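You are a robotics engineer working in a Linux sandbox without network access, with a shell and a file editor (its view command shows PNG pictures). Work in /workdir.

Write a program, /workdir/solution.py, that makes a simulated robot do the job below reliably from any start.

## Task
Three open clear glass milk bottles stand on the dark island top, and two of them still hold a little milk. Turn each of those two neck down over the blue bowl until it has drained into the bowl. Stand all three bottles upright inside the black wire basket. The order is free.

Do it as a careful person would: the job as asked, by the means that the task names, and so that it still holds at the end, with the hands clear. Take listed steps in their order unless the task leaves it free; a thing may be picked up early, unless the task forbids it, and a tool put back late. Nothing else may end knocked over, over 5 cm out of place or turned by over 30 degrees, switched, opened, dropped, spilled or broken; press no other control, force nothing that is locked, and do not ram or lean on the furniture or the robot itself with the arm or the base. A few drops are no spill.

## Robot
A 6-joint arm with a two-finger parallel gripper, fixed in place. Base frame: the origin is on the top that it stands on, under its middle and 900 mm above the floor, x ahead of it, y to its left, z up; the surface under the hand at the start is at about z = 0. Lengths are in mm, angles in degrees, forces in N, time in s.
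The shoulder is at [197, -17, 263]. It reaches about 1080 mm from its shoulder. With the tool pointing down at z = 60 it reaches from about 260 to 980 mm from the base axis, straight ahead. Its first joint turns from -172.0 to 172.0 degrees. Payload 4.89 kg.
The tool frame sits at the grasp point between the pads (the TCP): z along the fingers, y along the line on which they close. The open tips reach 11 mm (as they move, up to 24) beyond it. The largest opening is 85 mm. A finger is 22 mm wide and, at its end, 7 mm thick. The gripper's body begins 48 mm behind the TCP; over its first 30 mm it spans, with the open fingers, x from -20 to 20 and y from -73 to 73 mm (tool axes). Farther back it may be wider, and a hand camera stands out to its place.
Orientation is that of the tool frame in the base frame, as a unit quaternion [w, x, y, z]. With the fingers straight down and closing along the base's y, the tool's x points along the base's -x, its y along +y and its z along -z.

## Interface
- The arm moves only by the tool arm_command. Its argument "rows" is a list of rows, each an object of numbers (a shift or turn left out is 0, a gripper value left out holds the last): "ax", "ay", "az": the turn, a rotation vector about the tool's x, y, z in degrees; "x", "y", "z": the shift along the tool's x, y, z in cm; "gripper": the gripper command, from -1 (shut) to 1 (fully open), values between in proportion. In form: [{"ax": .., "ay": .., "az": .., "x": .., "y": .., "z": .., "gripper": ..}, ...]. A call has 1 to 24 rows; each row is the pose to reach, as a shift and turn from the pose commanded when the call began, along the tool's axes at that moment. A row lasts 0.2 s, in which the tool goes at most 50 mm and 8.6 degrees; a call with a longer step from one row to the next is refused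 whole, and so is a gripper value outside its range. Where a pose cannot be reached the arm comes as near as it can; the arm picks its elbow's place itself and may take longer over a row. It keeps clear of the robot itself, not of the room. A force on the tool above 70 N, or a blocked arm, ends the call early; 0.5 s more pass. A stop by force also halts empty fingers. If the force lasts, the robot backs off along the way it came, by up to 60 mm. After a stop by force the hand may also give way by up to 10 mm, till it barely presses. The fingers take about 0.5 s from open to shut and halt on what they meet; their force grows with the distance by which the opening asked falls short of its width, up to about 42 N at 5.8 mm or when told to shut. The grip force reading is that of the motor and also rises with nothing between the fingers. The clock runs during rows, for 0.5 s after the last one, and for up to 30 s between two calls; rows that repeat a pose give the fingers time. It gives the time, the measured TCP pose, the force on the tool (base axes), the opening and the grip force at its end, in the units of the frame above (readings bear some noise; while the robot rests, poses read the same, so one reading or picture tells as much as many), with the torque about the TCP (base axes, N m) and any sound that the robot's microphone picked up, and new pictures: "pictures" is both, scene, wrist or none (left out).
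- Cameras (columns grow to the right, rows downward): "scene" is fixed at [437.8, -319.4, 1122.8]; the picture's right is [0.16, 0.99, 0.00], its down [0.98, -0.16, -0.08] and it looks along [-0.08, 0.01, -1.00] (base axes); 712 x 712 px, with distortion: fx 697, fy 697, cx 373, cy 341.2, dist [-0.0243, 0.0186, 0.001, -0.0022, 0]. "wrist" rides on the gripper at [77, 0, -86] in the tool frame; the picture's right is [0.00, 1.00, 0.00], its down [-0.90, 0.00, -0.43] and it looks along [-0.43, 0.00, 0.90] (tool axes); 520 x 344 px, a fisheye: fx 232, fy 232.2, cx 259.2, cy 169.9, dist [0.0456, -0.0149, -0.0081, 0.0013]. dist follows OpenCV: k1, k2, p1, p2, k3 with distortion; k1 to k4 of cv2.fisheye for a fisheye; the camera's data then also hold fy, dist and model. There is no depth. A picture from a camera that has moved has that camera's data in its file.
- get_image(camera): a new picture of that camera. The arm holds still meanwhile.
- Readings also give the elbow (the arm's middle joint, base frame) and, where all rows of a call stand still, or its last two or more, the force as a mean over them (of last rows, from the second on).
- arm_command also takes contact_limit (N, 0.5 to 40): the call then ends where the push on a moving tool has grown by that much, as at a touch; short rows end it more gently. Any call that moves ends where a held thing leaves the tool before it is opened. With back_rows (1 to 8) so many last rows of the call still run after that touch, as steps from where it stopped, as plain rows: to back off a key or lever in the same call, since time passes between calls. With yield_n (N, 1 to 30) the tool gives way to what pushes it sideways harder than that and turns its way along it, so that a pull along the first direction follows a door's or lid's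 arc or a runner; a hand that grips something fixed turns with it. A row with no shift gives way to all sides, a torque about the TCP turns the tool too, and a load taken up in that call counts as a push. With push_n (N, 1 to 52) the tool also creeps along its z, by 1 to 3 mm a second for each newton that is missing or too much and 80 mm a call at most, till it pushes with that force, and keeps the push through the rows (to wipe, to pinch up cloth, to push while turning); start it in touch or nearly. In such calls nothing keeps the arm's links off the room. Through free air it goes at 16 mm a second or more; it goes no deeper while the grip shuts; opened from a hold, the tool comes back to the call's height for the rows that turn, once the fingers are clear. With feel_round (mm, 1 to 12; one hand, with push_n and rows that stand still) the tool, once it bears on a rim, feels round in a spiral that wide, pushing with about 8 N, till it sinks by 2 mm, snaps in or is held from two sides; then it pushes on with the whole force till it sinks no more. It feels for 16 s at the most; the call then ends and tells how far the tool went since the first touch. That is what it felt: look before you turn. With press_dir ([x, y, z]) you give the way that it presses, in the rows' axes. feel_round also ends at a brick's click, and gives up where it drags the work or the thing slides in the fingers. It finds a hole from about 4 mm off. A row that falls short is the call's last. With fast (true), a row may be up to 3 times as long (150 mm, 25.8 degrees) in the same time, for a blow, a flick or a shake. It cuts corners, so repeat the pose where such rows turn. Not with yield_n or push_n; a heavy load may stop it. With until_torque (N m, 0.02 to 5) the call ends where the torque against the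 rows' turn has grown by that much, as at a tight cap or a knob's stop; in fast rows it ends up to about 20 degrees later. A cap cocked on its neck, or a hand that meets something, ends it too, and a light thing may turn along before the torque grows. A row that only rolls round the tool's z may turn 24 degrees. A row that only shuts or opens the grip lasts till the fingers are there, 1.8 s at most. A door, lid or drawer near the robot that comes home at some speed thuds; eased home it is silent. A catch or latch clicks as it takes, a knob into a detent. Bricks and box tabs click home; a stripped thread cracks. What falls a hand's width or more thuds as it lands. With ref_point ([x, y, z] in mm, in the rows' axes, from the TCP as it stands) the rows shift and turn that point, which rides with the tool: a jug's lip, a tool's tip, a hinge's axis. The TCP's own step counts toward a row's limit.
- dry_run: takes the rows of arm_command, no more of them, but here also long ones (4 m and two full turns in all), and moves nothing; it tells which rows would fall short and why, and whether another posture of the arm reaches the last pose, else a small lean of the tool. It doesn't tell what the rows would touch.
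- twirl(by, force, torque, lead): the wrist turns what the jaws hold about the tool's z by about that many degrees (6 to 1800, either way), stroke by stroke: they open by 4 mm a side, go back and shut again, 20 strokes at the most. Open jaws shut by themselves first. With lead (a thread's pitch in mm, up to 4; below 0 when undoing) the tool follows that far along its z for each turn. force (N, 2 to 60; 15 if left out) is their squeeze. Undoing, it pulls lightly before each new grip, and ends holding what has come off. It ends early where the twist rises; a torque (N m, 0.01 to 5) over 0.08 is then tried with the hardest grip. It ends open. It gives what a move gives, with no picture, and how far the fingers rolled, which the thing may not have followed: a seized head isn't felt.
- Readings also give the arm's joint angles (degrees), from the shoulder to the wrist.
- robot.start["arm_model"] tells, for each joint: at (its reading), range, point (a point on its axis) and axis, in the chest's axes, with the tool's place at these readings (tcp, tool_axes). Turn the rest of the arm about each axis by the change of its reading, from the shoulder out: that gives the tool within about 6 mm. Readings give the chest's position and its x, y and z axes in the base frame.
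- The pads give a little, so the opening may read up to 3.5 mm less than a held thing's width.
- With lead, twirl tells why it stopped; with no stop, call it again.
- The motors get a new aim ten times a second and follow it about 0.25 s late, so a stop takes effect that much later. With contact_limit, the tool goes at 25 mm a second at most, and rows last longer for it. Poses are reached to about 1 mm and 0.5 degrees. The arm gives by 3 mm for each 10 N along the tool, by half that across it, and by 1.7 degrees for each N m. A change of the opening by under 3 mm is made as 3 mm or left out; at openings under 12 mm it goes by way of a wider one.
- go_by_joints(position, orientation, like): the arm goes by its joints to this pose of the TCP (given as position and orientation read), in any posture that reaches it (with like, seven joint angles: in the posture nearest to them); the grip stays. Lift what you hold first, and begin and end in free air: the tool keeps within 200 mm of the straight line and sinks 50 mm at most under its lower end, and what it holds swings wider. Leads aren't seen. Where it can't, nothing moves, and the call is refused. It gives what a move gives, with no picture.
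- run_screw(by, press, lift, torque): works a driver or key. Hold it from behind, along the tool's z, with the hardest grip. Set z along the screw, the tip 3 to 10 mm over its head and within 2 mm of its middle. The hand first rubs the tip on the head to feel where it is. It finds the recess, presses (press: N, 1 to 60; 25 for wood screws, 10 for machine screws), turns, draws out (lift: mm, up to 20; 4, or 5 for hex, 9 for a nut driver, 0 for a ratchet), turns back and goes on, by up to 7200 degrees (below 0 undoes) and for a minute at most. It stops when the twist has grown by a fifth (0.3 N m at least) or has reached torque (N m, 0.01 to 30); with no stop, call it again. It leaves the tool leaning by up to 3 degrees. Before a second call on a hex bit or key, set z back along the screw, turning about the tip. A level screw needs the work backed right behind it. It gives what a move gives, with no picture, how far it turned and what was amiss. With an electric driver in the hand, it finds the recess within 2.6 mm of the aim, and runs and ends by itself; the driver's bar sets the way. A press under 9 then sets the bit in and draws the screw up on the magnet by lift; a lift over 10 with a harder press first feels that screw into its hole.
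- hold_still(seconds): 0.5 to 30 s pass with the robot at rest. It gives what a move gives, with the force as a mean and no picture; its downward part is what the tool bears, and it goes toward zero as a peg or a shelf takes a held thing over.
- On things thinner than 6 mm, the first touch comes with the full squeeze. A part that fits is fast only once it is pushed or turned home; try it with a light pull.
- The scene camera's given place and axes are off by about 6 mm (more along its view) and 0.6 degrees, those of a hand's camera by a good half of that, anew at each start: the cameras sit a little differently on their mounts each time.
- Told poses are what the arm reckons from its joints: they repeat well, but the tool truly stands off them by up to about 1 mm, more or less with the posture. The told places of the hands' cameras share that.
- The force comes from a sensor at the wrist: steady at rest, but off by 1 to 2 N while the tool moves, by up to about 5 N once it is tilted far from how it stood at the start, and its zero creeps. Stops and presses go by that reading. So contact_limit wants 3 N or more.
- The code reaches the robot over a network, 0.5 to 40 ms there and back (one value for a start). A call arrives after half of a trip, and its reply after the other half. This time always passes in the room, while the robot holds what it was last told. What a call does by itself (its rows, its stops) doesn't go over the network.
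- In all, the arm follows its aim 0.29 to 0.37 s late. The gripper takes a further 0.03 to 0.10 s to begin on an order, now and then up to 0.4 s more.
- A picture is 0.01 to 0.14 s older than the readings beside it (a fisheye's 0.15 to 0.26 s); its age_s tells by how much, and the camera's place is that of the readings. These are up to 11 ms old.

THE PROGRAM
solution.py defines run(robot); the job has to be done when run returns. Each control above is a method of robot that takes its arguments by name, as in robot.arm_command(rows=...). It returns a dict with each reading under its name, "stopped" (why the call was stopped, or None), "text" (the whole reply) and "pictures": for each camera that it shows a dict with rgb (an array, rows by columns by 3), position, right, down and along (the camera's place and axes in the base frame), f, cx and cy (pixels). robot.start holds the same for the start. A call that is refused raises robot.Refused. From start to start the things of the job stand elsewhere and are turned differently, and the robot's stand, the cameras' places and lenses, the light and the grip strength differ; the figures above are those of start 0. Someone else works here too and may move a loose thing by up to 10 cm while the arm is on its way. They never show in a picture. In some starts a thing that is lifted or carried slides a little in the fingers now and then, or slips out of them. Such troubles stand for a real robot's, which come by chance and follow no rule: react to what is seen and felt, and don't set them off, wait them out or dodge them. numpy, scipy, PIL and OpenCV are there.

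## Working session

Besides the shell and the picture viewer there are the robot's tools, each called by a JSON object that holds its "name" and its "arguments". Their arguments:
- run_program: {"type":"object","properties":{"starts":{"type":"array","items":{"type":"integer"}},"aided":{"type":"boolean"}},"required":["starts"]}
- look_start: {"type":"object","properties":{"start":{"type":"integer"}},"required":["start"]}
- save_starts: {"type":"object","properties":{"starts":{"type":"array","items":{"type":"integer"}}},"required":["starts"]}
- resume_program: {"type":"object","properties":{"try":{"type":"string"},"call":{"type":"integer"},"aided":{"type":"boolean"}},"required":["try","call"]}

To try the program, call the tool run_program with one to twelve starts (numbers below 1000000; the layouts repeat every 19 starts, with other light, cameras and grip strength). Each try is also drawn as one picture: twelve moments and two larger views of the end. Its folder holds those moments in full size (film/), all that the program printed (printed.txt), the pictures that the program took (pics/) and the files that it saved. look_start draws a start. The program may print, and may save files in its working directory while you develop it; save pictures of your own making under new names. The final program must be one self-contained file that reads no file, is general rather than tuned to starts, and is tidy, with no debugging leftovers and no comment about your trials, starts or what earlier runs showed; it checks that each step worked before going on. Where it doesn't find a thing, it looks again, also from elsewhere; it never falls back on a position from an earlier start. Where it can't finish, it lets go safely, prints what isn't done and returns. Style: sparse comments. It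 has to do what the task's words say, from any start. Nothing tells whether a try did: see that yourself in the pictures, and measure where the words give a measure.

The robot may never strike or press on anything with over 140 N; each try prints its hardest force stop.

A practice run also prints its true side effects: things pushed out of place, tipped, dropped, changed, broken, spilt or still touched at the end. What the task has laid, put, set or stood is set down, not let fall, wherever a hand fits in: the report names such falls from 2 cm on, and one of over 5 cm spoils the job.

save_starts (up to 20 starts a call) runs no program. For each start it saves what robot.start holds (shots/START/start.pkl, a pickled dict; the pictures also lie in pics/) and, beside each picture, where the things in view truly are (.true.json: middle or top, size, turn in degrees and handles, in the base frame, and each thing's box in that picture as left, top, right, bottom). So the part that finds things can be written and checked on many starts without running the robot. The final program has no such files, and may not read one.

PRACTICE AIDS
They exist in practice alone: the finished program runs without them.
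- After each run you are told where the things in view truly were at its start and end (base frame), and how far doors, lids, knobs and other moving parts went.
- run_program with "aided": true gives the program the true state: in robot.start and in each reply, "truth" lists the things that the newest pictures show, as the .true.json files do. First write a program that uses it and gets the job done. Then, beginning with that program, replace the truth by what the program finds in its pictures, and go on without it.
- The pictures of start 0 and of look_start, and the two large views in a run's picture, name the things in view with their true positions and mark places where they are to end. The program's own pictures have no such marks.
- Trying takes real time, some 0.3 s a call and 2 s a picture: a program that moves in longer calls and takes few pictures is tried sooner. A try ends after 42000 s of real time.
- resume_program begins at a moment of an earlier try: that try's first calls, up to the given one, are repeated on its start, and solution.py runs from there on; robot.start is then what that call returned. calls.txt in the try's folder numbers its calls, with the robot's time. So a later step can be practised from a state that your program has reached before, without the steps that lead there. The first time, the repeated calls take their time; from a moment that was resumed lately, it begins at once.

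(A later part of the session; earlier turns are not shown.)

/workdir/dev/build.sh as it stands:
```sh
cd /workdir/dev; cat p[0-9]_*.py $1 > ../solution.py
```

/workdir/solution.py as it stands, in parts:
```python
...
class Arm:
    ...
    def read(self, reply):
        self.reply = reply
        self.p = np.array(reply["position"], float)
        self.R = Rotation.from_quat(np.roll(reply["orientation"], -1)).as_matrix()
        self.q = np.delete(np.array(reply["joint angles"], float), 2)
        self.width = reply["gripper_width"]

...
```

```bash
cd /workdir/dev; cat p1_kin.py p2_vision.py
```

```text
"""Drain two glass milk bottles into the blue bowl and stand all three in the wire basket.

Glass and black wire hardly show on the dark granite, so each wrist picture is
laid over the scene camera's picture of the top: the granite cancels, and the
outlines of what stands on it remain. Bottles are held by the neck.
Lengths are in mm and angles in degrees, in the base frame.
"""
import itertools

import cv2
import numpy as np
from scipy.ndimage import distance_transform_edt, map_coordinates
from scipy.optimize import least_squares
from scipy.spatial.transform import Rotation, Slerp

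# Things
BOTTLE_Z, BOTTLE_R = np.array([(0, 34), (25, 34.5), (60, 36.2), (110, 37), (160, 21.8), (190, 21.8)], float).T
BOTTLE_H = 190.0
BOWL_R, BOWL_H = 72.0, 59.0
BASKET_RINGS = np.linspace((114, 81.3, 2), (170, 122, 73), 5)  # half axes and height, from floor to rim
BASKET_FLOOR = 5.0

# Robot
AXIS = np.array([60.0, 0.0, 263.0])
UPPER, FORE, SIDE, WRIST, TOOL = 425.0, 392.0, 134.0, 100.0, 242.1
Q_MIN = np.array([-118, -60, 16, -58, 11, -171])
Q_MAX = np.array([118, 100, 152, 262, 166, 171])
TOOL_DOWN = np.diag([-1.0, 1.0, -1.0])
TOOL_LEVEL = np.array([[0, 0, 1], [0, -1, 0], [1, 0, 0]], float)
CAMERA_AT = np.array([77.0, 0.0, -86.0])
STAND = np.array([(60, 0, z, 85) for z in (120, 180, 240)] + [(-94, -156, z, 40) for z in range(120, 1100, 50)], float)

# Handling
GRIP_Z, GRIP_PITCH = 173.0, 22.0
HOVER_Z, CARRY_Z = 228.0, 405.0
CLUTTER_H, TALLEST = 125.0, 280.0
SLOTS = np.array([(-60, -20), (60, -20), (0, 39)], float)


class Trouble(Exception):
    """A step did not go as planned."""


# ---------------------------------------------------------------- kinematics

def rot(axis, degrees):
    a = np.radians(np.asarray(degrees, float))
    i, j = (axis + 1) % 3, (axis + 2) % 3
    R = np.zeros(a.shape + (3, 3))
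    R[..., axis, axis] = 1
    R[..., i, i] = R[..., j, j] = np.cos(a)
    R[..., j, i] = np.sin(a)
    R[..., i, j] = -np.sin(a)
    return R


def unit(degrees):
    a = np.radians(degrees)
    return np.stack([np.cos(a), np.sin(a)], -1)


def bearing(xy):
    return np.degrees(np.arctan2(xy[1] - AXIS[1], xy[0] - AXIS[0]))


def tool_axes(heading, pitch, roll=0.0):
    """Fingers toward heading, pitch below level; at roll 0 the camera is on top."""
    return rot(2, heading) @ rot(1, pitch) @ TOOL_LEVEL @ rot(2, roll)


def arm_points(q):
    """Shoulder, elbow, first wrist joint and wrist centre, and the arm's sideways axis."""
    turn = rot(2, q[..., 0])
    out, side, up = turn[..., 0], turn[..., 1], turn[..., 2]
    a, b = np.radians(q[..., 1:2]), np.radians(q[..., 1:2] + q[..., 2:3])
    c = b - np.radians(q[..., 3:4])
    elbow = AXIS + UPPER * (np.sin(a) * out + np.cos(a) * up)
    wrist = elbow + FORE * (np.sin(b) * out + np.cos(b) * up)
    centre = wrist + SIDE * side + WRIST * (np.cos(c) * out - np.sin(c) * up)
    return AXIS + 0 * side, elbow, wrist, centre, side


def forward(q):
    R = (rot(2, q[..., 0]) @ rot(1, q[..., 1] + q[..., 2] - q[..., 3])
         @ rot(0, 90 - q[..., 4]) @ TOOL_DOWN @ rot(2, q[..., 5]))
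    return arm_points(q)[3] + TOOL * R[..., 2], R


def inverse(p, R):
    """Joint angles in the elbow-up posture; NaN where out of reach."""
    c = p - TOOL * R[..., 2] - AXIS
    r = np.hypot(c[..., 0], c[..., 1])
    with np.errstate(invalid="ignore"):
        q1 = np.arctan2(c[..., 1], c[..., 0]) - np.arcsin(SIDE / r)
        M = rot(2, -np.degrees(q1)) @ R @ TOOL_DOWN
        lean = np.arctan2(M[..., 0, 2], M[..., 2, 2])
        u = np.sqrt(r * r - SIDE ** 2) - WRIST * np.cos(lean)
        v = c[..., 2] + WRIST * np.sin(lean)
        q3 = np.arccos((u * u + v * v - UPPER ** 2 - FORE ** 2) / (2 * UPPER * FORE))
        q2 = np.arctan2(u, v) - np.arctan2(FORE * np.sin(q3), UPPER + FORE * np.cos(q3))
        q5 = np.arccos(np.clip(-M[..., 1, 2], -1, 1))
    q6 = -np.arctan2(M[..., 1, 0], M[..., 1, 1])
    return np.degrees(np.stack([q1, q2, q3, q2 + q3 - lean, q5, q6], -1))


def in_range(q):
    return ((q > Q_MIN) & (q < Q_MAX)).all(-1)


def arm_balls(q):
    """Balls (x, y, z, radius) around the arm's links, shoulder first."""
    shoulder, elbow, wrist, centre, side = arm_points(q)
    bend = wrist + SIDE * side
    links = [(shoulder, shoulder + 165 * side, 66, 4),
             (shoulder + 138 * side, elbow + 138 * side, 56, 10),
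             (elbow + 165 * side, elbow - 15 * side, 66, 5),
             (elbow + 7 * side, wrist + 7 * side, 46, 11),
             (wrist - 12 * side, bend, 50, 5),
             (bend - 0.15 * (centre - bend), centre + 0.12 * (centre - bend), 50, 4)]
    return np.stack([np.concatenate([a + (b - a) * t, np.full(a.shape[:-1] + (1,), r)], -1)
                     for a, b, r, n in links for t in np.linspace(0, 1, n)], -2)


def hand_balls(opening):
    """Balls around the hand, in the tool frame."""
    half = opening / 2
    balls = [(0, 0, z, 41) for z in (-115, -145, -175, -205)]
    balls += [(0, 0, -242, 52), (-40, 0, -90, 20), (-40, 0, -110, 20), (80, 0, -96, 22), (55, 0, -108, 16)]
    for s in (-1, 1):
        balls += [(0, s * (half + 6), z, 12) for z in (10, -5, -20)]
        balls += [(0, s * (half + 15), -35, 16), (0, s * (38 + half / 2), -60, 18),
                  (0, s * 55, -82, 20), (0, s * 20, -72, 25)]
    return np.array(balls, float)


OPEN_HAND = hand_balls(85)


def full_hand(slid=0.0):
    """Balls around the hand and the bottle that it holds, in the tool frame."""
    z, r = np.array([(22, 41), (50, 39), (80, 39), (108, 39), (135, 32), (158, 25), (178, 25)], float).T
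    return np.vstack([hand_balls(44), np.c_[np.outer(z - GRIP_Z - slid, tool_axes(0, GRIP_PITCH)[2]), r]])


def placed(balls, p, R):
    centres = p[..., None, :] + balls[:, :3] @ np.swapaxes(R, -1, -2)
    return np.concatenate([centres, np.broadcast_to(balls[:, 3:], centres.shape[:-1] + (1,))], -1)


# -------------------------------------------------------------------- cameras

RES = 1.5
AREA = (0, 1080, -960, 720)


def blur(image, sigma):
    return cv2.GaussianBlur(image, (0, 0), sigma)


def disc(radius):
    return cv2.getStructuringElement(cv2.MORPH_ELLIPSE, (2 * radius + 1,) * 2)


def grid(x0, x1, y0, y1, step):
    return np.stack(np.meshgrid(np.arange(x0, x1, step), np.arange(y0, y1, step), indexing="ij"), -1).astype(float)


def square(xy, reach, step):
    return grid(xy[0] - reach, xy[0] + reach + step / 2, xy[1] - reach, xy[1] + reach + step / 2, step)


def lookup(image, rows, columns):
    """Bilinear lookup at arrays of any shape; zero outside."""
    shape, n = rows.shape, rows.size
    maps = [np.resize(a.astype(np.float32), (n // 1024 + 1, 1024)) for a in (columns, rows)]
    found = cv2.remap(image, *maps, cv2.INTER_LINEAR)
    return found.reshape((-1,) + image.shape[2:])[:n].reshape(shape + image.shape[2:])


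class View:
    """A picture, its camera's pose and the pixels that the robot does not hide."""

    OPEN = np.array([(78, 198), (78, 260), (95, 305), (0, 310), (0, 350), (260, 350), (260, 270), (160, 250), (115, 198)])
    HOLDING = np.array([(43, 194), (49, 245), (46, 320), (0, 320), (0, 350), (260, 350), (260, 290), (95, 240), (66, 194)])

    def __init__(self, picture, q, holding=False):
        self.lens = {k: picture[k] for k in ("f", "fy", "cx", "cy", "dist", "model")}
        axes = np.stack([picture["right"], picture["down"], picture["along"]], 1)
        self.told = np.array(picture["position"], float), Rotation.from_matrix(axes).as_matrix()
        self.C, self.R = self.told
        self.rgb = picture["rgb"].astype(np.float32)
        h, w = self.rgb.shape[:2]
        mask = np.zeros((h, w), np.uint8)
        mask[3:-3, 3:-3] = 1
        if picture["model"] == "fisheye":
            v, u = np.mgrid[:h, :w]
            mask[np.hypot(u - picture["cx"], v - picture["cy"]) > 250] = 0
            finger = self.HOLDING if holding else self.OPEN
            for s in (-1, 1):
                cv2.fillPoly(mask, [(finger * [s, 1] + [w // 2, 0]).astype(np.int32)], 0)
        else:
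            hand = full_hand() if holding else OPEN_HAND
            for ball in np.vstack([arm_balls(q), placed(hand, *forward(q))]):
                depth = (ball[:3] - self.C) @ self.R[:, 2]
                u, v = self.project(ball[:3])
                if depth > ball[3] and max(abs(u), abs(v)) < 1e4:
                    cv2.circle(mask, (int(u), int(v)), int(1.1 * picture["f"] * (ball[3] + 16) / depth), 0, -1)
        self.mask = mask.astype(np.float32)
        bright = self.rgb.max(-1)[mask > 0]
        self.level = np.median(bright[bright < np.percentile(bright, 10) + 100])

    def correct(self, x):
        """Shift (mm) and turn (degrees) the told pose along the camera's own axes."""
        C, R = self.told
        self.C, self.R = C + R @ x[:3], R @ Rotation.from_rotvec(x[3:], degrees=True).as_matrix()

    def project(self, points):
        x, y, z = np.moveaxis((points - self.C) @ self.R, -1, 0)
        k = self.lens["dist"]
        if self.lens["model"] == "fisheye":
            r = np.hypot(x, y) + 1e-9
            t = np.arctan2(r, z)
            s = t * np.polyval([k[3], k[2], k[1], k[0], 1], t * t) / r
            u, v = x * s, y * s
        else:
            x, y = x / z, y / z
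            r2 = x * x + y * y
            s = np.polyval([k[4], k[1], k[0], 1], r2)
            u = x * s + 2 * k[2] * x * y + k[3] * (r2 + 2 * x * x)
            v = y * s + k[2] * (r2 + 2 * y * y) + 2 * k[3] * x * y
        return self.lens["f"] * u + self.lens["cx"], self.lens["fy"] * v + self.lens["cy"]

    def colours(self, xy, z=0.0):
        """Colours at a 2D array of level points, and where they are valid."""
        points = np.concatenate([xy, np.full(xy.shape[:-1] + (1,), z)], -1)
        u, v = (a.astype(np.float32) for a in self.project(points))
        steep = np.linalg.norm(xy - self.C[:2], axis=-1) < 1.75 * (self.C[2] - z)
        valid = (cv2.remap(self.mask, u, v, cv2.INTER_LINEAR) > 0.99) & steep
        return cv2.remap(self.rgb, u, v, cv2.INTER_CUBIC, borderMode=cv2.BORDER_REPLICATE), valid

    def rays(self, xy):
        return (np.c_[xy, np.zeros(len(xy))] - self.C) @ self.R

    def ground(self, rays):
        d = rays @ self.R.T
        return self.C[:2] - d[:, :2] * self.C[2] / d[:, 2:]

    def behind(self, xy, z):
        """The point of the top that lies behind a point at height z."""
        return self.C[:2] + (xy - self.C[:2]) * (self.C[2] / (self.C[2] - z))

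    def at(self, image, xy):
        return lookup(image, (xy[..., 0] - self.origin[0]) / RES, (xy[..., 1] - self.origin[1]) / RES)

    def compare(self, scene):
        """Subtract the scene camera's picture of the top and map what remains."""
        xy = square(self.C, 560, RES)
        self.origin = xy[0, 0]
        seen, valid = self.colours(xy)
        known, known_valid = scene.colours(xy)
        valid = cv2.erode((valid & known_valid).astype(np.uint8), disc(3)) > 0
        seen = blur(seen, 0.7)

        # The fit takes up the cameras' different colours and sharpness.
        far = (((xy - self.C[:2]) ** 2).sum(-1, keepdims=True) / self.C[2] ** 2).astype(np.float32)
        fine, middle, coarse = (blur(known, s) for s in (0.9, 1.8, 3.2))
        detail = np.stack([(fine - middle)[..., 1], (middle - coarse)[..., 1], middle[..., 1]], -1)
        terms = np.concatenate([middle, np.ones_like(far), far, detail[..., :2], far * detail], -1)
        dark = valid & (known.max(-1) < 150) & (seen.max(-1) < 170)
        self.edges, self.wires = np.zeros((2,) + seen.shape, np.float32)
        self.bare = np.zeros(valid.shape, np.float32)
        if dark.sum() < 2000:
            return
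        self.level = np.median(seen[dark].max(-1))
        a, b = terms[dark][::7], seen[dark][::7]
        use = np.ones(len(a), bool)
        for _ in range(5):
            fit = np.linalg.lstsq(a[use], b[use], rcond=None)[0]
            miss = np.abs(b - a @ fit).max(-1)
            use = miss < 1.5 * np.median(miss)
        expected = terms @ fit.astype(np.float32)
        rest = seen - expected

        gx, gy = cv2.Sobel(rest, -1, 0, 1), cv2.Sobel(rest, -1, 1, 0)
        xx, yy, xy = (gx * gx).sum(-1), (gy * gy).sum(-1), (gx * gy).sum(-1)
        total = xx + yy + 8 * np.percentile((xx + yy)[dark], 40)
        self.edges[valid] = (np.stack([xx - yy, 2 * xy, total], -1) / total[..., None])[valid]

        red = blur(rest[..., 0], 0.8)
        xx, yy, xy = cv2.Sobel(red, -1, 0, 2), cv2.Sobel(red, -1, 2, 0), cv2.Sobel(red, -1, 1, 1)
        size = np.hypot(xx - yy, 2 * xy)
        black = blur(seen.max(-1), 1.5) < 1.3 * self.level
        weight = (xx + yy > 0) * black / (size + 3 * np.percentile(size[dark], 40))
        self.wires[valid] = np.stack([(xx - yy) * weight, 2 * xy * weight, np.ones_like(weight)], -1)[valid]

        a, b = (blur(image[..., 1], 0.8) - blur(image[..., 1], 3) for image in (expected, seen))
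        aa, bb, ab = (blur(product, 3.5) for product in (a * a, b * b, a * b))
        alike = ab > 0.72 * np.sqrt(aa * bb + 1e-6) + 0.02 * np.median(aa[dark])
        near = blur(np.abs(rest).max(-1) / (blur(expected.max(-1), 3) + self.level), 1.5) < 0.2
        self.bare[cv2.erode((valid & alike & near).astype(np.uint8), disc(2)) > 0] = 1


def speckles(view, xy):
    rgb, valid = view.colours(xy)
    grey = rgb @ np.float32([0.5, 0.4, 0.1])
    return blur(grey, 1.0) - blur(grey, 3.5), valid


def match_granite(scene, view, reach, half=16):
    """Rays of both cameras to the same patches of granite."""
    step = 2.0
    xy = square(view.C, 560, step)
    (a, a_valid), (b, b_valid) = speckles(scene, xy), speckles(view, xy)
    whole = cv2.erode((a_valid & b_valid).astype(np.uint8), np.ones((2 * half + 1,) * 2))
    n = int(reach / step)
    pairs = []
    for i, j in itertools.product(range(half + n, len(a) - half - n - 1, 18), repeat=2):
        patch = b[i - half:i + half + 1, j - half:j + half + 1]
        if not whole[i, j] or patch.std() > 12:
            continue
        around = a[i - half - n:i + half + n + 1, j - half - n:j + half + n + 1]
        c = cv2.matchTemplate(around, patch, cv2.TM_CCOEFF_NORMED)
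        _, top, _, (v, u) = cv2.minMaxLoc(c)
        if top < 0.65 or min(u, v) == 0 or max(u, v) == 2 * n:
            continue
        below, above = np.array([c[u - 1, v], c[u, v - 1]]), np.array([c[u + 1, v], c[u, v + 1]])
        bend = 2 * top - below - above
        if bend.min() > 0.06:
            pairs.append((xy[i, j] + step * (np.array([u, v]) - n + (above - below) / (2 * bend)), xy[i, j]))
    pairs = np.array(pairs).reshape(-1, 2, 2)
    return scene.rays(pairs[:, 0]), view.rays(pairs[:, 1])


SCENE_SLACK = np.array([8, 8, 12, 0.8, 0.8, 0.8])
MOUNT_SLACK = np.array([4, 4, 4, 0.5, 0.5, 0.5])
POSE_SLACK = np.array([0.6, 0.6, 0.6, 0.08, 0.08, 0.08])


def calibrate(scene, views):
    """Correct both cameras so that all views agree on the granite; returns the wrist mount's error."""
    slack = np.r_[SCENE_SLACK, MOUNT_SLACK, np.tile(POSE_SLACK, len(views))]
    x = np.zeros(len(slack))

    def misfit(x, matches):
        scene.correct(x[:6])
        for view, own in zip(views, x[12:].reshape(-1, 6)):
            view.correct(x[6:12] + own)
        gaps = [(scene.ground(a) - view.ground(b)).ravel() for view, (a, b) in zip(views, matches)]
        return np.concatenate(gaps + [x / slack])

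    for reach in (44, 8):
        matches = [match_granite(scene, view, reach) for view in views]
        x = least_squares(misfit, x, args=(matches,), loss="soft_l1", x_scale=slack, max_nfev=20).x
        misfit(x, matches)
    return x[6:12]


def register(scene, view, mount):
    """Bring one more wrist view into line with the calibrated scene camera."""
    view.correct(mount)
    a, b = match_granite(scene, view, 12)

    def misfit(x):
        view.correct(mount + x)
        return np.r_[(scene.ground(a) - view.ground(b)).ravel(), x / (2 * POSE_SLACK)]

    misfit(least_squares(misfit, np.zeros(6), loss="soft_l1", x_scale=POSE_SLACK, max_nfev=15).x)


def merge(scene, newer):
    """Take over what a newer scene picture shows."""
    both = (scene.mask * newer.mask > 0) & (scene.rgb.max(-1) < 150)
    gain = np.median(scene.rgb[both] + 5, 0) / np.median(newer.rgb[both] + 5, 0) if both.sum() > 1000 else 1
    share = np.where(scene.mask > 0, blur(cv2.erode(newer.mask, disc(10)), 4) * newer.mask, newer.mask)[..., None]
    scene.rgb = ((1 - share) * scene.rgb + share * gain * newer.rgb).astype(np.float32)
    scene.mask = np.maximum(scene.mask, newer.mask)
```

```bash
cd /workdir/dev; cat p3_find.py p4_arm.py
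```

```text
# -------------------------------------------------------------------- finding

def points(c):
    return np.stack([c.real, c.imag], -1)


def across(field, normal):
    """How well a field of doubled directions agrees with the normals."""
    doubled = normal * normal
    return field[..., 0] * doubled.real + field[..., 1] * doubled.imag


def climb(score, start, steps):
    """Best point on ever finer grids; steps holds (reach, step) pairs."""
    for reach, step in steps:
        axes = [a + np.arange(-r, r + s / 2, s) for a, r, s in np.broadcast(start, reach, step)]
        tried = np.stack(np.meshgrid(*axes), -1).reshape(-1, len(axes))
        values = score(tried)
        start = tried[values.argmax()]
    return start, values.max()


def summits(values, xy, count, apart):
    values = values.copy()
    for _ in range(count):
        top = xy[np.unravel_index(values.argmax(), values.shape)]
        values[np.linalg.norm((xy - top)[..., :2], axis=-1) < apart] = -np.inf
        yield top


def bottle_outline(C, xy):
    """A bottle's outline as cast on the top from C: points, normals, scale and weights."""
    p = (xy[:, :1] - C[0] + 1j * (xy[:, 1:] - C[1])).astype(np.complex64)
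    away = p / (np.abs(p) + 1e-3)
    z = np.repeat(np.arange(24, 186, 8), 2)
    r, above = (np.interp(z + dz, BOTTLE_Z, BOTTLE_R) for dz in (0, 1))
    cos = np.clip(-np.float32(r + (above - r) * (C[2] - z)) / (np.abs(p) + 1e-3), -1, 1)
    sin = np.sqrt(1 - cos * cos)
    weight = np.minimum(1, sin * np.abs(p) / np.float32(0.7 * (C[2] - z))) * (np.abs(cos) < 0.95)
    mouth = np.exp(1j * np.radians(np.arange(0, 360, 22.5))).astype(np.complex64)
    normal = away * np.hstack([cos + 1j * sin * np.resize(np.float32([1, -1]), len(z)), mouth + 0 * p])
    scale = np.float32(C[2] / (C[2] - np.r_[z, np.full(len(mouth), BOTTLE_H - 2)]))
    cast = (p + np.float32(np.r_[r, 20.7 - 0.9 * mouth.real]) * normal) * scale + complex(*C[:2])
    return cast, normal, scale, np.pad(weight, ((0, 0), (0, len(mouth))), constant_values=1)


def bottle_score(views, xy, soft=False):
    """Edges on a bottle's outline, less the edges just outside it."""
    total, count = np.zeros((2,) + xy.shape[:-1])
    for view in views:
        near = np.linalg.norm(xy - view.C[:2], axis=-1) < 560
        if near.any():
            cast, normal, scale, weight = bottle_outline(view.C, xy[near])
            edges = blur(view.edges, 1) if soft else view.edges
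            on, off = (view.at(edges, points(cast + gap * scale * normal)) for gap in (0, 4.5))
            weight *= on[..., 2] * off[..., 2]
            off[:, -16:] = 0
            total[near] += (across(on - off, normal) * weight).sum(-1)
            count[near] += weight.sum(-1)
    return total / (count + 100)


def patch(views, xy, z, reach):
    """The colours that the views show around a point, as a multiple of the granite's brightness."""
    seen = [(view.colours(square(xy, reach, reach / 3), z), view.level) for view in views]
    return np.concatenate([rgb[valid] / level for (rgb, valid), level in seen] + [np.zeros((1, 3))])


def holds_milk(views, xy):
    return np.percentile(patch(views, xy, 9, 16).min(-1), 35) > 1.7


def opaque(views, xy):
    return np.percentile(patch(views, xy, 90, 14).max(-1), 25) > 1.9


def find_bottles(views, xy, count):
    """Bottles on a grid of places, as (score, place), best first."""
    coarse = bottle_score(views, xy, soft=True)
    fits = [climb(lambda c: bottle_score(views, c), start, [(4.5, 1.5), (1, 0.5)])
            for start in summits(coarse, xy, count, 28)]
    fits = [(score + 0.1 * holds_milk(views, xy), xy) for xy, score in fits if not opaque(views, xy)]
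    found = []
    for score, xy in sorted(fits, key=lambda fit: -fit[0]):
        if all(np.linalg.norm(xy - other) > 70 for _, other in found):
            found.append((score, xy))
    return found


def blue(rgb, level):
    return ((rgb[..., 2] - rgb[..., 0]) / (rgb[..., 2] + rgb[..., 0] + 20) - 0.04) / 0.14


def white(rgb, level):
    return (rgb.min(-1) / level - 1.2) / 0.7


BOWL, MILK = (blue, BOWL_R - 2, BOWL_H - 1), (white, 31, 9)


def round_score(views, xy, kind, width):
    """A round thing's colour just inside its edge and none just outside, and how much of the edge is in view."""
    colour, radius, z = kind
    ring = unit(np.arange(0, 360, 7.5))
    total = count = 0
    for view in views:
        (a, a_valid), (b, b_valid) = (view.colours(xy[:, None] + (radius + d) * ring, z) for d in (-width, width))
        contrast = np.clip(colour(a, view.level), 0, 1) - np.clip(colour(b, view.level), 0, 1)
        total, count = total + (contrast * (a_valid & b_valid)).sum(-1), count + (a_valid & b_valid).sum(-1)
    return total / (count + 12), count / len(ring)


def find_round(views, xy, kind):
    start = xy[round_score(views, xy, kind, 9)[0].argmax()]
    xy, _ = climb(lambda c: round_score(views, c, kind, 3)[0], start, [(12, 2), (2, 0.5)])
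    return xy, round_score(views, xy[None], kind, 6)[0][0]


def ring_points(pose, ring, count=90):
    """Points on and beside one of the basket's rings, for poses (x, y, yaw), and their signed normals."""
    t = np.linspace(0, 2 * np.pi, count, endpoint=False)
    a, b, _ = ring
    turn = np.exp(1j * np.radians(pose[..., 2:]))
    normal = b * np.cos(t) + 1j * a * np.sin(t)
    normal = turn * normal / np.abs(normal)
    on = turn * (a * np.cos(t) + 1j * b * np.sin(t))
    beside = on + 6 * np.resize([1, -1], count) * normal
    return pose[..., None, :2] + points(np.concatenate([on, beside], -1)), np.concatenate([normal, 1j * normal], -1)


def basket_score(views, pose):
    """Dark lines along the basket's rings and none between them."""
    total, count = 0, 200
    for ring in BASKET_RINGS:
        xy, normal = ring_points(pose, ring)
        for view in views:
            found = view.at(view.wires, view.behind(xy, ring[2]))
            total, count = total + across(found, normal).sum(-1), count + found[..., 2].sum(-1)
    return 2 * total / count


def find_basket(views, around=None):
    step = 3
    xy = grid(*AREA, step) if around is None else square(around, 310, step)
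    yaws = np.arange(0, 180, 4)
    match = np.zeros(xy.shape[:2] + yaws.shape, np.float32)
    for ring in BASKET_RINGS:
        field = sum(view.at(blur(view.wires, 0.8), view.behind(xy, ring[2])) for view in views)
        field = field[..., :2] / (field[..., 2:] + 1)
        for i, yaw in enumerate(yaws):
            on, normal = ring_points(np.array([0, 0, yaw]), ring, 720)
            kernel = np.zeros((123, 123, 2), np.float32)
            np.add.at(kernel, tuple(np.round(on / step).astype(int).T + 61), points(normal * normal))
            for k in (0, 1):
                match[..., i] += cv2.filter2D(field[..., k], -1, kernel[..., k], borderType=cv2.BORDER_CONSTANT)
    poses = np.dstack([xy, yaws[match.argmax(-1)]])
    fits = [climb(lambda c: basket_score(views, c), pose, [(3, 1.5), (1, 0.5)])
            for pose in summits(match.max(-1), poses, 4, 12)]
    return max(fits, key=lambda fit: fit[1])


# --------------------------------------------------------------------- motion

def pose(c):
    """TCP position and axes for (x, y, z, heading, pitch, roll)."""
    c = np.asarray(c, float)
    return c[..., :3], tool_axes(c[..., 3], c[..., 4], c[..., 5])


def between(stops, count=40):
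    stops = np.asarray(stops, float)
    return np.concatenate([np.linspace(a, b, count, endpoint=False) for a, b in zip(stops, stops[1:])] + [stops[-1:]])


class Arm:
    def __init__(self, robot):
        self.robot, self.grip = robot, 1.0
        self.read(robot.start)
        self.aim = self.p, self.R

    def read(self, reply):
        self.reply = reply
        self.p = np.array(reply["position"], float)
        self.R = Rotation.from_quat(np.roll(reply["orientation"], -1)).as_matrix()
        self.q = np.delete(np.array(reply["joint angles"], float), 2)
        self.width = reply["gripper_width"]

    def send(self, ps, Rs, **options):
        p0, R0 = self.aim
        shifts, turns = (ps - p0) @ R0 / 10, Rotation.from_matrix(R0.T @ Rs).as_rotvec(degrees=True)
        rows = [dict(zip(("x", "y", "z", "ax", "ay", "az", "gripper"), map(float, (*s, *t, self.grip))))
                for s, t in zip(shifts, turns)]
        self.read(self.robot.arm_command(rows=rows, **options))
        self.aim = (self.p, self.R) if self.reply["stopped"] else (ps[-1], Rs[-1])
        return self.reply["stopped"]

    def follow(self, ps, Rs, step=42, turn=7, **options):
        """Run along a dense path at up to step (mm) and turn (degrees) a row; returns why it stopped, if it did."""
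        ps, Rs = np.concatenate([self.aim[0][None], ps]), np.concatenate([self.aim[1][None], Rs])
        turns = Rotation.from_matrix(Rs)
        rows = np.maximum(np.linalg.norm(np.diff(ps, axis=0), axis=1) / step,
                          np.degrees((turns[:-1].inv() * turns[1:]).magnitude()) / turn)
        rows = np.r_[0, np.cumsum(rows + 1e-6)]
        ease = np.minimum(np.arange(np.ceil(rows[-1]) + 2) + 1, 3)
        ease = np.cumsum(np.minimum(ease, ease[::-1]))
        at = np.minimum(ease / ease[-1] * rows[-1], rows[-1])
        ps, Rs = np.stack([np.interp(at, rows, a) for a in ps.T], 1), Slerp(rows, turns)(at).as_matrix()
        for part in np.array_split(np.arange(len(at)), -(-len(at) // 24)):
            stopped = self.send(ps[part], Rs[part], **options)
            if stopped:
                return stopped

    def stay(self, rows=1, **options):
        return self.send(np.tile(self.aim[0], (rows, 1)), np.tile(self.aim[1], (rows, 1, 1)), **options)

    def set_opening(self, width):
        self.grip = float(np.clip(width / 42.5 - 1, -1, 1))
        self.stay()
```

```bash
cd /workdir/dev; cat p5_plan.py p6_job.py hook.py lib.py
```

```text
# ------------------------------------------------------------------- planning

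def beyond(sideways, above):
    """Distance from an upright solid, given the distances from its side and its top."""
    return np.where((sideways > 0) & (above > 0), np.hypot(sideways, above), np.maximum(sideways, above))


class Room:
    """Where the things stand, and the space that the pictures show to be free."""

    CELL = 8

    def __init__(self, scene, views, bottles, bowl, basket):
        self.bottles, self.bowl, self.basket = bottles, bowl, basket
        xy, levels = grid(*AREA, self.CELL), np.arange(self.CELL / 2, 400, self.CELL)
        free = np.stack([sum(view.at(view.bare, eye.behind(xy, z)) for view in views for eye in (view, scene))
                         for z in levels[levels < TALLEST + 20]], -1) > 0.9
        low = np.count_nonzero(levels < CLUTTER_H)
        sure = np.where(free[..., :low], 0, levels[:low] + self.CELL / 2).max(-1)
        maybe = sure + (sure >= CLUTTER_H) * self.CELL * np.cumprod(~free[..., low:], -1).sum(-1)
        known = (np.linalg.norm(xy - bowl, axis=-1) < BOWL_R + 14) | (self.off_basket(xy) < 10)
        for bottle in bottles:
            known |= np.linalg.norm(xy - bottle.xy, axis=-1) < 54
        self.sure, self.maybe = (
            np.minimum(self.CELL * (distance_transform_edt(levels > (height * ~known)[..., None]) - 0.5), levels)
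            for height in (sure, maybe))

    def in_basket_frame(self, xy):
        return (xy - self.basket[:2]) @ rot(2, self.basket[2])[:2, :2]

    def off_basket(self, xy):
        return (np.linalg.norm(self.in_basket_frame(xy) / (195, 125), axis=-1) - 1) * 125

    def distance(self, field, balls):
        cells = (balls[..., :3] - (AREA[0], AREA[2], self.CELL / 2)) / self.CELL
        found = map_coordinates(field, np.moveaxis(cells, -1, 0), order=1, mode="nearest")
        return found + np.maximum(balls[..., 2] - 400, 0) - balls[..., 3]

    def gap(self, balls, others):
        """The least distance of the balls from anything, with bottles standing at others."""
        xy, z = balls[..., :2], balls[..., 2]
        gaps = [beyond(np.linalg.norm(xy - self.bowl, axis=-1) - BOWL_R, z - BOWL_H), beyond(self.off_basket(xy), z - 106)]
        for other in others:
            gaps.append(beyond(np.linalg.norm(xy - other, axis=-1) - np.interp(z - 8, BOTTLE_Z, BOTTLE_R), z - BOTTLE_H - 3))
        return np.minimum(np.min(gaps, 0) - balls[..., 3], self.distance(self.sure, balls)).min(-1)


def apart(a, b):
    return (np.linalg.norm(a[:, :, None, :3] - b[:, None, :, :3], axis=-1) - a[:, :, None, 3] - b[:, None, :, 3]).min()


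def path_cost(path, hand, room=None, others=()):
    """How bad a dense path of poses is; infinite where the arm can't follow it freely."""
    q = inverse(*path)
    if not in_range(q).all() or np.abs(np.diff(q, axis=0)).max(initial=0) > 40:
        return np.inf
    arm, hand = arm_balls(q), placed(hand, *path)
    outer = np.concatenate([arm[:, 19:], hand], 1)
    gap = min(apart(hand, arm[:, :27]), apart(outer, STAND[None]), apart(arm[:, 6:19], STAND[None, 3:]),
              apart(arm[:, 30:], arm[:, :12]))
    if room:
        gap = min(gap, room.gap(outer, others).min())
        unseen = np.maximum(10 - room.distance(room.maybe, outer), 0).sum(-1).max()
    else:
        gap, unseen = min(gap, (outer[..., 2] - outer[..., 3]).min() - TALLEST), 0
    strain = np.maximum(20 - np.minimum(q - Q_MIN, Q_MAX - q), 0).max(0).sum()
    return 2 * max(25 - gap, 0) + 0.08 * unseen + 0.5 * strain if gap > 4 else np.inf


def cheapest(options, what):
    cost, choice = min(options, key=lambda option: option[0], default=(np.inf, None))
    if not np.isfinite(cost):
        raise Trouble(f"there is no free way {what}")
    return choice


def upright(xy, z, heading):
    return np.r_[xy, z, heading, GRIP_PITCH, 0]


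def reaches(room, xy, others):
    """Costs and headings for taking or leaving a bottle at xy from above."""
    return [(path_cost(pose(between([upright(xy, z, heading) for z in (GRIP_Z, CARRY_Z)], 6)), OPEN_HAND, room, others)
             + 0.03 * abs(turn - 170), heading)
            for turn in range(0, 360, 8) for heading in [bearing(xy) + turn]]


def next_slot(room, others):
    """The place in the basket to fill next and the heading for it, so that the others can still be filled."""
    inside = [xy for xy in others if room.off_basket(xy) < 0]
    floor = ring_points(room.basket, BASKET_RINGS[0])[0][:90]
    options = []
    for side in (1, -1):
        slots = list(room.basket[:2] + SLOTS * side @ rot(2, room.basket[2])[:2, :2].T)
        for xy in inside:
            slots.pop(np.linalg.norm(slots - xy, axis=1).argmin())

        def spare(xy, around):
            wall = np.linalg.norm(xy[:, None] - floor, axis=-1).min(1) - 35
            return np.min([wall] + [np.linalg.norm(xy - other, axis=1) - 77 for other in around], 0)

        best = {}
        for order in itertools.permutations(range(len(slots))):
            steps = [(slot, frozenset(order[:i])) for i, slot in enumerate(order)]
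            for slot, before in set(steps) - set(best):
                best[slot, before] = min(reaches(room, slots[slot], others + [slots[i] for i in before]))
            first = order[0]
            xy, room_left = climb(lambda c: spare(c, inside + [slots[i] for i in order[1:]]), slots[first], [(8, 1)])
            later = sum(min(best[step][0], 300) for step in steps[1:])
            if room_left > -2:
                options.append((best[steps[0]][0] + later - 10 * room_left, (xy, best[steps[0]][1])))
    return cheapest(options, "into the basket")


POUR_ROLL = np.arange(0, 171, 5.0)
POUR_PITCH = np.interp(POUR_ROLL, (125, 170), (GRIP_PITCH, 7))
FLOW_BEGINS, FLOW_LOWEST, FLOW_ENDS = 16, 20, 25


def pours(room, others, slid):
    """Costs and paths for rolling the held bottle neck down with its mouth low over the bowl."""
    hand = full_hand(slid)
    up = tool_axes(0, GRIP_PITCH)[2]
    heights = np.arange(104, 400, 6.0)
    options = []
    for heading, side in itertools.product(bearing(room.bowl) + np.arange(0, 360, 10), (1, -1)):
        c = np.stack(np.broadcast_arrays(0, 0, 0, heading, POUR_PITCH, side * POUR_ROLL), 1)
        R = pose(c)[1]
        axis = R @ up
        c[:, :3] = np.r_[room.bowl - 12 * axis[FLOW_LOWEST, :2], 0] - (BOTTLE_H - GRIP_Z - slid) * axis
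        if not in_range(inverse(c[:FLOW_ENDS, :3] + (0, 0, 200), R[:FLOW_ENDS])).any():
            continue
        free = room.gap(placed(hand, c[:, None, :3] + heights[:, None] * (0, 0, 1), R[:, None]), others) > 11
        z = np.where(free, heights[0], heights + 6).max(1)
        z[:FLOW_LOWEST + 1] = np.maximum.accumulate(z[FLOW_LOWEST::-1])[::-1]
        z[FLOW_LOWEST:] = np.maximum.accumulate(z[FLOW_LOWEST:])
        for short, rise in itertools.product((0, 2, 4), (0, 50)):
            path = (c + np.outer(z + np.interp(POUR_ROLL, (125, 160), (0, rise)), np.eye(6)[2]))[:len(c) - short]
            start = np.r_[path[0, :2], max(CARRY_Z, path[0, 2]), path[0, 3:]]
            cost = path_cost(pose(np.vstack([between([start, path[0]], 3), path])), hand, room, others)
            options.append((cost + 3 * z[FLOW_LOWEST - 1:FLOW_ENDS].mean() + 0.15 * path[-1, 2] + 12 * short, path))
    return options


def carry_paths(start, end):
    """Ways round the base that keep the bottle upright."""
    def polar(c):
        return np.r_[np.linalg.norm(c[:2] - AXIS[:2]), bearing(c), c[2], (c[3] - bearing(c)) % 360, c[4:]]

    a, b = polar(start), polar(end)
    detours = [[a, np.r_[r, a[1:]], np.r_[r, b[1:]], b] for r in (470, 400, 330)]
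    detours += [[a, np.r_[r, (a[1:] + b[1:]) / 2], b] for r in (470, 400)]
    detours += [[a, np.r_[a[:3], b[3:]], b], [a, np.r_[b[:3], a[3:]], b]]
    for stops in [[a, b]] + detours:
        c = between(stops)
        yield pose(np.c_[AXIS[:2] + c[:, :1] * unit(c[:, 1]), c[:, 2], c[:, 1] + c[:, 3], c[:, 4:]])


def look_poses(xy, wanted):
    """Poses that show a thing at xy from about the wanted headings."""
    poses = [camera_pose(xy - 170 * unit(heading), 420, heading, 45) for heading in range(0, 360, 10)]
    costs = np.array([path_cost(pose([c]), OPEN_HAND) for c in poses])
    chosen = []
    for heading in wanted:
        turned = np.abs((np.arange(0, 360, 10) - heading + 180) % 360 - 180)
        i = np.argmin(costs + turned)
        if np.isfinite(costs[i]):
            chosen.append(poses[i])
            costs[np.arange(i - 4, i + 5) % 36] = np.inf
    return chosen


def camera_pose(xy, z, heading, pitch):
    return np.r_[np.r_[xy, z] - tool_axes(heading, pitch) @ CAMERA_AT, heading, pitch, 0]


# ------------------------------------------------------------------------ job

# The wrist camera's distance from the arm's axis, its bearing, and the hand's heading from that bearing
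SURVEY = [(350, 60, 180), (620, 48, 110), (350, 20, 260), (640, 22, 180), (780, -8, 70), (560, -6, 260),
          (340, -20, 100), (600, -33, 180), (780, -42, 70), (350, -62, 250), (620, -62, 110), (600, -82, 180)]


class Bottle:
    def __init__(self, xy, milk):
        self.xy, self.milk = xy, milk


class Job:
    def __init__(self, robot):
        self.robot, self.arm = robot, Arm(robot)
        self.scene = View(robot.start["pictures"]["scene"], self.arm.q)
        self.mount = self.room = self.held = None
        self.slid = 0.0

    # Moving

    def move(self, path, **options):
        stopped = self.arm.follow(*path, **options)
        if self.held and self.arm.width < 30:
            self.held = None
            raise Trouble("the bottle slipped out of the fingers")
        if stopped or np.linalg.norm(self.arm.p - path[0][-1]) > 10:
            self.arm.aim = self.arm.p, self.arm.R
            raise Trouble(f"the arm did not get there ({stopped})")

    def here(self):
        p, R = self.arm.aim
        return upright(p[:2], p[2], np.degrees(np.arctan2(R[1, 2], R[0, 2])))

    def rise_to(self, z, **options):
        p, R = self.arm.aim
        self.move((np.array([[p[0], p[1], z]]), R[None]), **options)

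    def travel(self, c):
        """Take the empty hand to a pose, above everything."""
        start, end = self.arm.q, inverse(*pose(c))
        ways = [[start, end]] + [[start, np.r_[(start[0] + end[0]) / 2, 10, 80, 80, 90, turn], end] for turn in (0, end[5])]
        paths = [forward(between(stops)) for stops in ways]
        self.move(cheapest([(path_cost((p[6:], R[6:]), OPEN_HAND) + 40 * i, (p, R)) for i, (p, R) in enumerate(paths)],
                           "for the arm"))

    def carry(self, c):
        self.move(cheapest([(path_cost(path, full_hand(self.slid), self.room, self.others()) + 5 * i, path)
                            for i, path in enumerate(carry_paths(self.here(), c))], "to carry the bottle"), step=36, turn=6)

    def others(self, but=None):
        return [bottle.xy for bottle in self.room.bottles if bottle not in (self.held, but)]

    # Looking

    def look(self, pictures="wrist"):
        """Views of the wrist camera and, if asked for, the scene camera."""
        self.arm.stay(pictures=pictures)
        shots = self.arm.reply["pictures"]
        views = [View(shots[name], self.arm.q, bool(self.held)) for name in ("wrist", "scene") if name in shots]
        for view in views[1:]:
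            view.C, view.R = self.scene.C, self.scene.R
        if self.mount is not None:
            register(self.scene, views[0], self.mount)
        return views

    def look_at(self, xy, headings):
        views = []
        for c in look_poses(xy, headings):
            self.travel(c)
            views += self.look()
            views[-1].compare(self.scene)
        return views

    def survey(self, turn):
        """Look over the whole top and find the bowl, the basket and the bottles."""
        views = []
        for i, (r, angle, heading) in enumerate(SURVEY):
            c = camera_pose(AXIS[:2] + r * unit(angle + turn), 450, angle + turn + heading, 64.5)
            self.travel(c)
            wrist, *scenes = self.look("both" if i in (0, 1, 9, 11) else "wrist")
            views.append(wrist)
            for newer in scenes:
                merge(self.scene, newer)
        if self.mount is None:
            self.mount = calibrate(self.scene, views)
        for view in views:
            view.compare(self.scene)

        bowl, bowl_fit = find_round(views, grid(*AREA, 10).reshape(-1, 2), BOWL)
        basket, basket_fit = find_basket(views)
        found = find_bottles(views, grid(*AREA, 4), 14)
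        doubtful = [xy for score, xy in found[:5] if score < 1.4 * found[3][0] and score > 0.7 * found[2][0]]
        for xy in doubtful:
            views += self.look_at(xy, bearing(xy) + np.array([60, 280]))
        if doubtful:
            found = find_bottles(views, grid(*AREA, 4), 14)
        bottles = [Bottle(xy, holds_milk(views, xy)) for score, xy in found[:3] if score > 0.12]
        self.note("survey", bowl, bowl_fit, basket, basket_fit, [(round(s, 2), xy) for s, xy in found[:5]], [b.milk for b in bottles], len(doubtful))
        if bowl_fit < 0.35 or basket_fit < 0.06:
            raise Trouble("the bowl or the basket was not found")
        self.room = Room(self.scene, views, bottles, bowl, basket)

    def note(self, *what):
        pass

    # Handling

    def pick(self, bottle):
        room = self.room
        heading = cheapest(reaches(room, bottle.xy, self.others(bottle)), "to a bottle")
        self.tag = "confirm"
        views = self.look_at(bottle.xy, (heading + 80, heading))
        xy, score = climb(lambda c: bottle_score(views, c), bottle.xy, [(4, 1)])
        self.note("confirm", xy - bottle.xy, score)
        self.travel(upright(bottle.xy, 340, heading))
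        self.rise_to(HOVER_Z)
        self.tag = "hover"
        self.look()
        self.rise_to(GRIP_Z, step=15)
        self.tag = "around"
        self.look()
        self.arm.set_opening(0)
        self.note("grip", self.arm.width, self.arm.reply["finger_force"])
        if not 36 < self.arm.width < 52:
            raise Trouble("the fingers missed the bottle's neck")
        self.held, self.slid = bottle, 0.0
        self.tag = "shut"
        self.look()
        self.rise_to(GRIP_Z + 40, step=10)
        self.tag = "lifted"
        self.look()
        self.rise_to(CARRY_Z, step=30)
        self.tag = "up"
        self.look("both")

    def drain(self):
        path = cheapest(pours(self.room, self.others(), self.slid), "to pour")
        self.note("pour", path[0], path[[FLOW_BEGINS, FLOW_LOWEST, FLOW_ENDS, -1], 2], path[-1, 5])
        top = np.r_[path[0, :2], max(CARRY_Z, path[0, 2]), path[0, 3:]]
        self.carry(top)
        self.tag = "overbowl"
        self.look("both")
        self.move(pose(between([top, *path[:FLOW_BEGINS - 1]], 4)), step=25, turn=5)
        self.tag = "tilted"
        self.look()
        self.move(pose(between(path[FLOW_BEGINS - 2:FLOW_ENDS + 1], 4)), step=6, turn=0.9)
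        self.tag = "flowed"
        self.look()
        self.move(pose(between(path[FLOW_ENDS:], 4)), step=10, turn=3)
        self.arm.stay(15)
        self.tag = "neckdown"
        self.look("both")
        self.move(pose(between([*path[::-1], top], 4)), step=25, turn=5)
        self.tag = "drained"
        self.look("both")
        self.held.milk = False

    def place(self):
        xy, heading = next_slot(self.room, self.others())
        self.carry(upright(xy, CARRY_Z, heading))
        self.tag = "overbasket"
        self.look("both")
        self.rise_to(GRIP_Z + 125, step=30)
        self.tag = "rim"
        self.look()
        floor = GRIP_Z + BASKET_FLOOR
        stopped = self.arm.follow(*pose([upright(xy, floor - 8, heading)]), step=5, contact_limit=4.5)
        self.note("touch", self.arm.p[2] - floor, stopped, self.arm.width)
        self.arm.set_opening(70)
        self.held.xy, self.held = xy, None
        self.rise_to(HOVER_Z, step=15)
        self.arm.set_opening(85)
        self.tag = "left"
        self.look()
        self.rise_to(340)

    def do(self):
        self.tag = "survey"
        self.survey(0)
        for bottle in sorted(self.room.bottles, key=lambda b: (b.milk, np.linalg.norm(b.xy - self.room.bowl))):
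            self.pick(bottle)
            if bottle.milk:
                self.drain()
            self.place()
        self.tag = "final"
        self.look_at(self.room.basket[:2], bearing(self.room.basket) + np.array([60, 180, 280]))
        self.tag = "bowl"
        self.look_at(self.room.bowl, [bearing(self.room.bowl) + 120])


def run(robot):
    Job(robot).do()


import pickle, traceback
np.set_printoptions(precision=2, suppress=True, linewidth=200, legacy="1.25")
_LOG = []
_look = Job.look
def _logged(self, *a, **k):
    views = _look(self, *a, **k)
    r = self.arm.reply
    _LOG.append(dict(tag=getattr(self, "tag", ""), reply={k: v for k, v in r.items()}, held=bool(self.held), pose=(views[0].C, views[0].R), aim=self.arm.aim))
    return views
Job.look = _logged
_notes = []
Job.note = lambda self, *w: _notes.append(" ".join(str(x) for x in (round(self.arm.reply["clock"]),) + w))
def run(robot):
    job = Job(robot)
    try:
        job.do()
    except Exception:
        _notes.append(traceback.format_exc())
        print(_notes[-1][-200:])
    open("notes.txt", "w").write("\n".join(_notes) + "\n")
    pickle.dump(dict(start=robot.start, looks=_LOG, scene=job.scene.__dict__, mount=job.mount, room=job.room and dict(bowl=job.room.bowl, basket=job.room.basket, bottles=[b.xy for b in job.room.bottles])), open("log.pkl", "wb"))
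import glob,os,pickle,time,sys
exec(''.join(open(f).read() for f in sorted(glob.glob('/workdir/dev/p[0-9]_*.py'))))
def mk(d):
    v=View.__new__(View); v.__dict__.update(d); return v
def cache(n,compare=True):
    s,W,T=pickle.load(open(f'/workdir/dev/c_{n}.pkl','rb')); s=mk(s); W=[(g,mk(v)) for g,v in W]
    if compare:
        for g,v in W: v.compare(s)
    return s,W,T
```

```bash
cd /workdir; sh dev/build.sh hook.py; python -c "import ast;ast.parse(open('solution.py').read())"; echo ok
```

```text
ok
```

{"name": "run_program", "arguments": {"starts": [0,1], "aided": true}}

```text
start 0: the program ran to its end; ended at 168 s after 57 calls; force stops 0; side effects: milk bottle is still touched; picture: runs/010_start0/film.png
truly, at the start (base frame, mm): capped milk bottle middle [383.0, -194.0, 95.0], turned -90.0 degrees; soup bowl middle [390.0, -35.0, 30.0], turned 106.0 degrees; wire basket top [325.0, -610.0, 4.0], turned -180.0 degrees; capped milk bottle middle [470.0, -300.0, 95.0], turned -180.0 degrees; capped milk bottle middle [541.0, -160.0, 95.0], turned 82.0 degrees; dish cloth middle [248.0, -372.0, 1.0], its own corners [[350.0, -260.0, 3.0], [142.0, -269.0, 1.0], [150.0, -478.0, 1.0], [358.0, -469.0, 2.0]], 100% lying open; wire basket middle [325.0, -610.0, 52.0], turned -180.0 degrees
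truly, at the end (base frame, mm): capped milk bottle middle [383.0, -194.0, 95.0], turned -90.0 degrees; soup bowl middle [390.0, -35.0, 30.0], turned 106.0 degrees; wire basket top [325.0, -610.0, 4.0], turned -180.0 degrees; capped milk bottle middle [470.0, -300.0, 95.0], turned -180.0 degrees; capped milk bottle middle [286.0, -412.0, 327.0], turned -154.0 degrees; dish cloth middle [248.0, -372.0, 1.0], its own corners [[350.0, -260.0, 3.0], [142.0, -269.0, 1.0], [150.0, -478.0, 1.0], [358.0, -469.0, 2.0]], 100% lying open; wire basket middle [325.0, -610.0, 52.0], turned -180.0 degrees; preserve jar middle [540.0, -450.0, 46.0], turned -110.0 degrees
truly, parts that move: pepper mill top turns from 0 (shut) to 360 (open) degrees: -0 at the start, -0 to -0 on the way, -0 at the end; hob front right knob turns from 0 (shut) to 160 (open) degrees: 0 at the start, 0 to 0 on the way, 0 at the end
^^^^^^^^^^^^^^^^^^^^^^^^^^^^^^^^^^^^^^^^^^^^^^
  File "solution.py", line 803, in move
    raise Trouble(f"the arm did not get there ({stopped})")
<run_path>.Trouble: the arm did not get there (None)

start 1: the program ran to its end; ended at 358 s after 135 calls; force stops 0; side effects: milk bottle was dropped, not set down; capped milk bottle was let fall 7 cm into its place; picture: runs/010_start1/film.png
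truly, at the start (base frame, mm): capped milk bottle middle [270.0, 184.0, 95.0], turned 141.0 degrees; soup bowl middle [205.0, 347.0, 30.0], turned -135.0 degrees; wire basket top [575.0, -248.0, 4.0], turned -141.0 degrees; capped milk bottle middle [498.0, 139.0, 95.0], turned 42.0 degrees; capped milk bottle middle [454.0, 274.0, 95.0], turned 48.0 degrees; jar lid middle [452.0, 481.0, 99.0], turned -135.0 degrees; batter bowl middle [290.0, 559.0, 46.0], turned -135.0 degrees; egg middle [64.0, 393.0, 36.0], turned -131.0 degrees; milk jug middle [97.0, 208.0, 60.0], turned -55.0 degrees; egg middle [30.0, 354.0, 36.0], turned -131.0 degrees; empty jar middle [452.0, 481.0, 52.0], turned -135.0 degrees; egg middle [25.0, 428.0, 36.0], turned -131.0 degrees; egg middle [-9.0, 388.0, 36.0], turned -131.0 degrees; small egg rack middle [11.0, 371.0, 18.0], turned -131.0 degrees
truly, at the end (base frame, mm): capped milk bottle middle [587.0, -288.0, 100.0], turned 139.0 degrees; soup bowl middle [205.0, 347.0, 30.0], turned -135.0 degrees; wire basket top [575.0, -248.0, 4.0], turned -141.0 degrees; capped milk bottle middle [181.0, 148.0, 101.0], turned 31.0 degrees; capped milk bottle middle [515.0, -270.0, 100.0], turned 39.0 degrees; milk jug middle [95.0, 210.0, 60.0], turned -55.0 degrees; egg middle [64.0, 393.0, 36.0], turned -131.0 degrees; egg middle [30.0, 354.0, 36.0], turned -131.0 degrees; egg middle [25.0, 428.0, 36.0], turned -131.0 degrees; small egg rack middle [11.0, 371.0, 18.0], turned -131.0 degrees; egg middle [-9.0, 388.0, 36.0], turned -131.0 degrees; batter bowl middle [290.0, 559.0, 46.0], turned -135.0 degrees; egg middle [-43.0, 349.0, 36.0], turned -131.0 degrees; empty jar middle [452.0, 481.0, 52.0], turned -135.0 degrees; omelette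 pan middle [-7.0, 672.0, 43.0], turned 45.0 degrees
truly, parts that move: pepper mill top turns from 0 (shut) to 360 (open) degrees: -0 at the start, -0 to -0 on the way, -0 at the end; hob front right knob turns from 0 (shut) to 160 (open) degrees: 0 at the start, 0 to 0 on the way, 0 at the end
^^^^^^^^^^^^^^^^^^^^^^^^^^^^^^^^^^^^^^^^^^
  File "solution.py", line 800, in move
    raise Trouble("the bottle slipped out of the fingers")
<run_path>.Trouble: the bottle slipped out of the fingers
```

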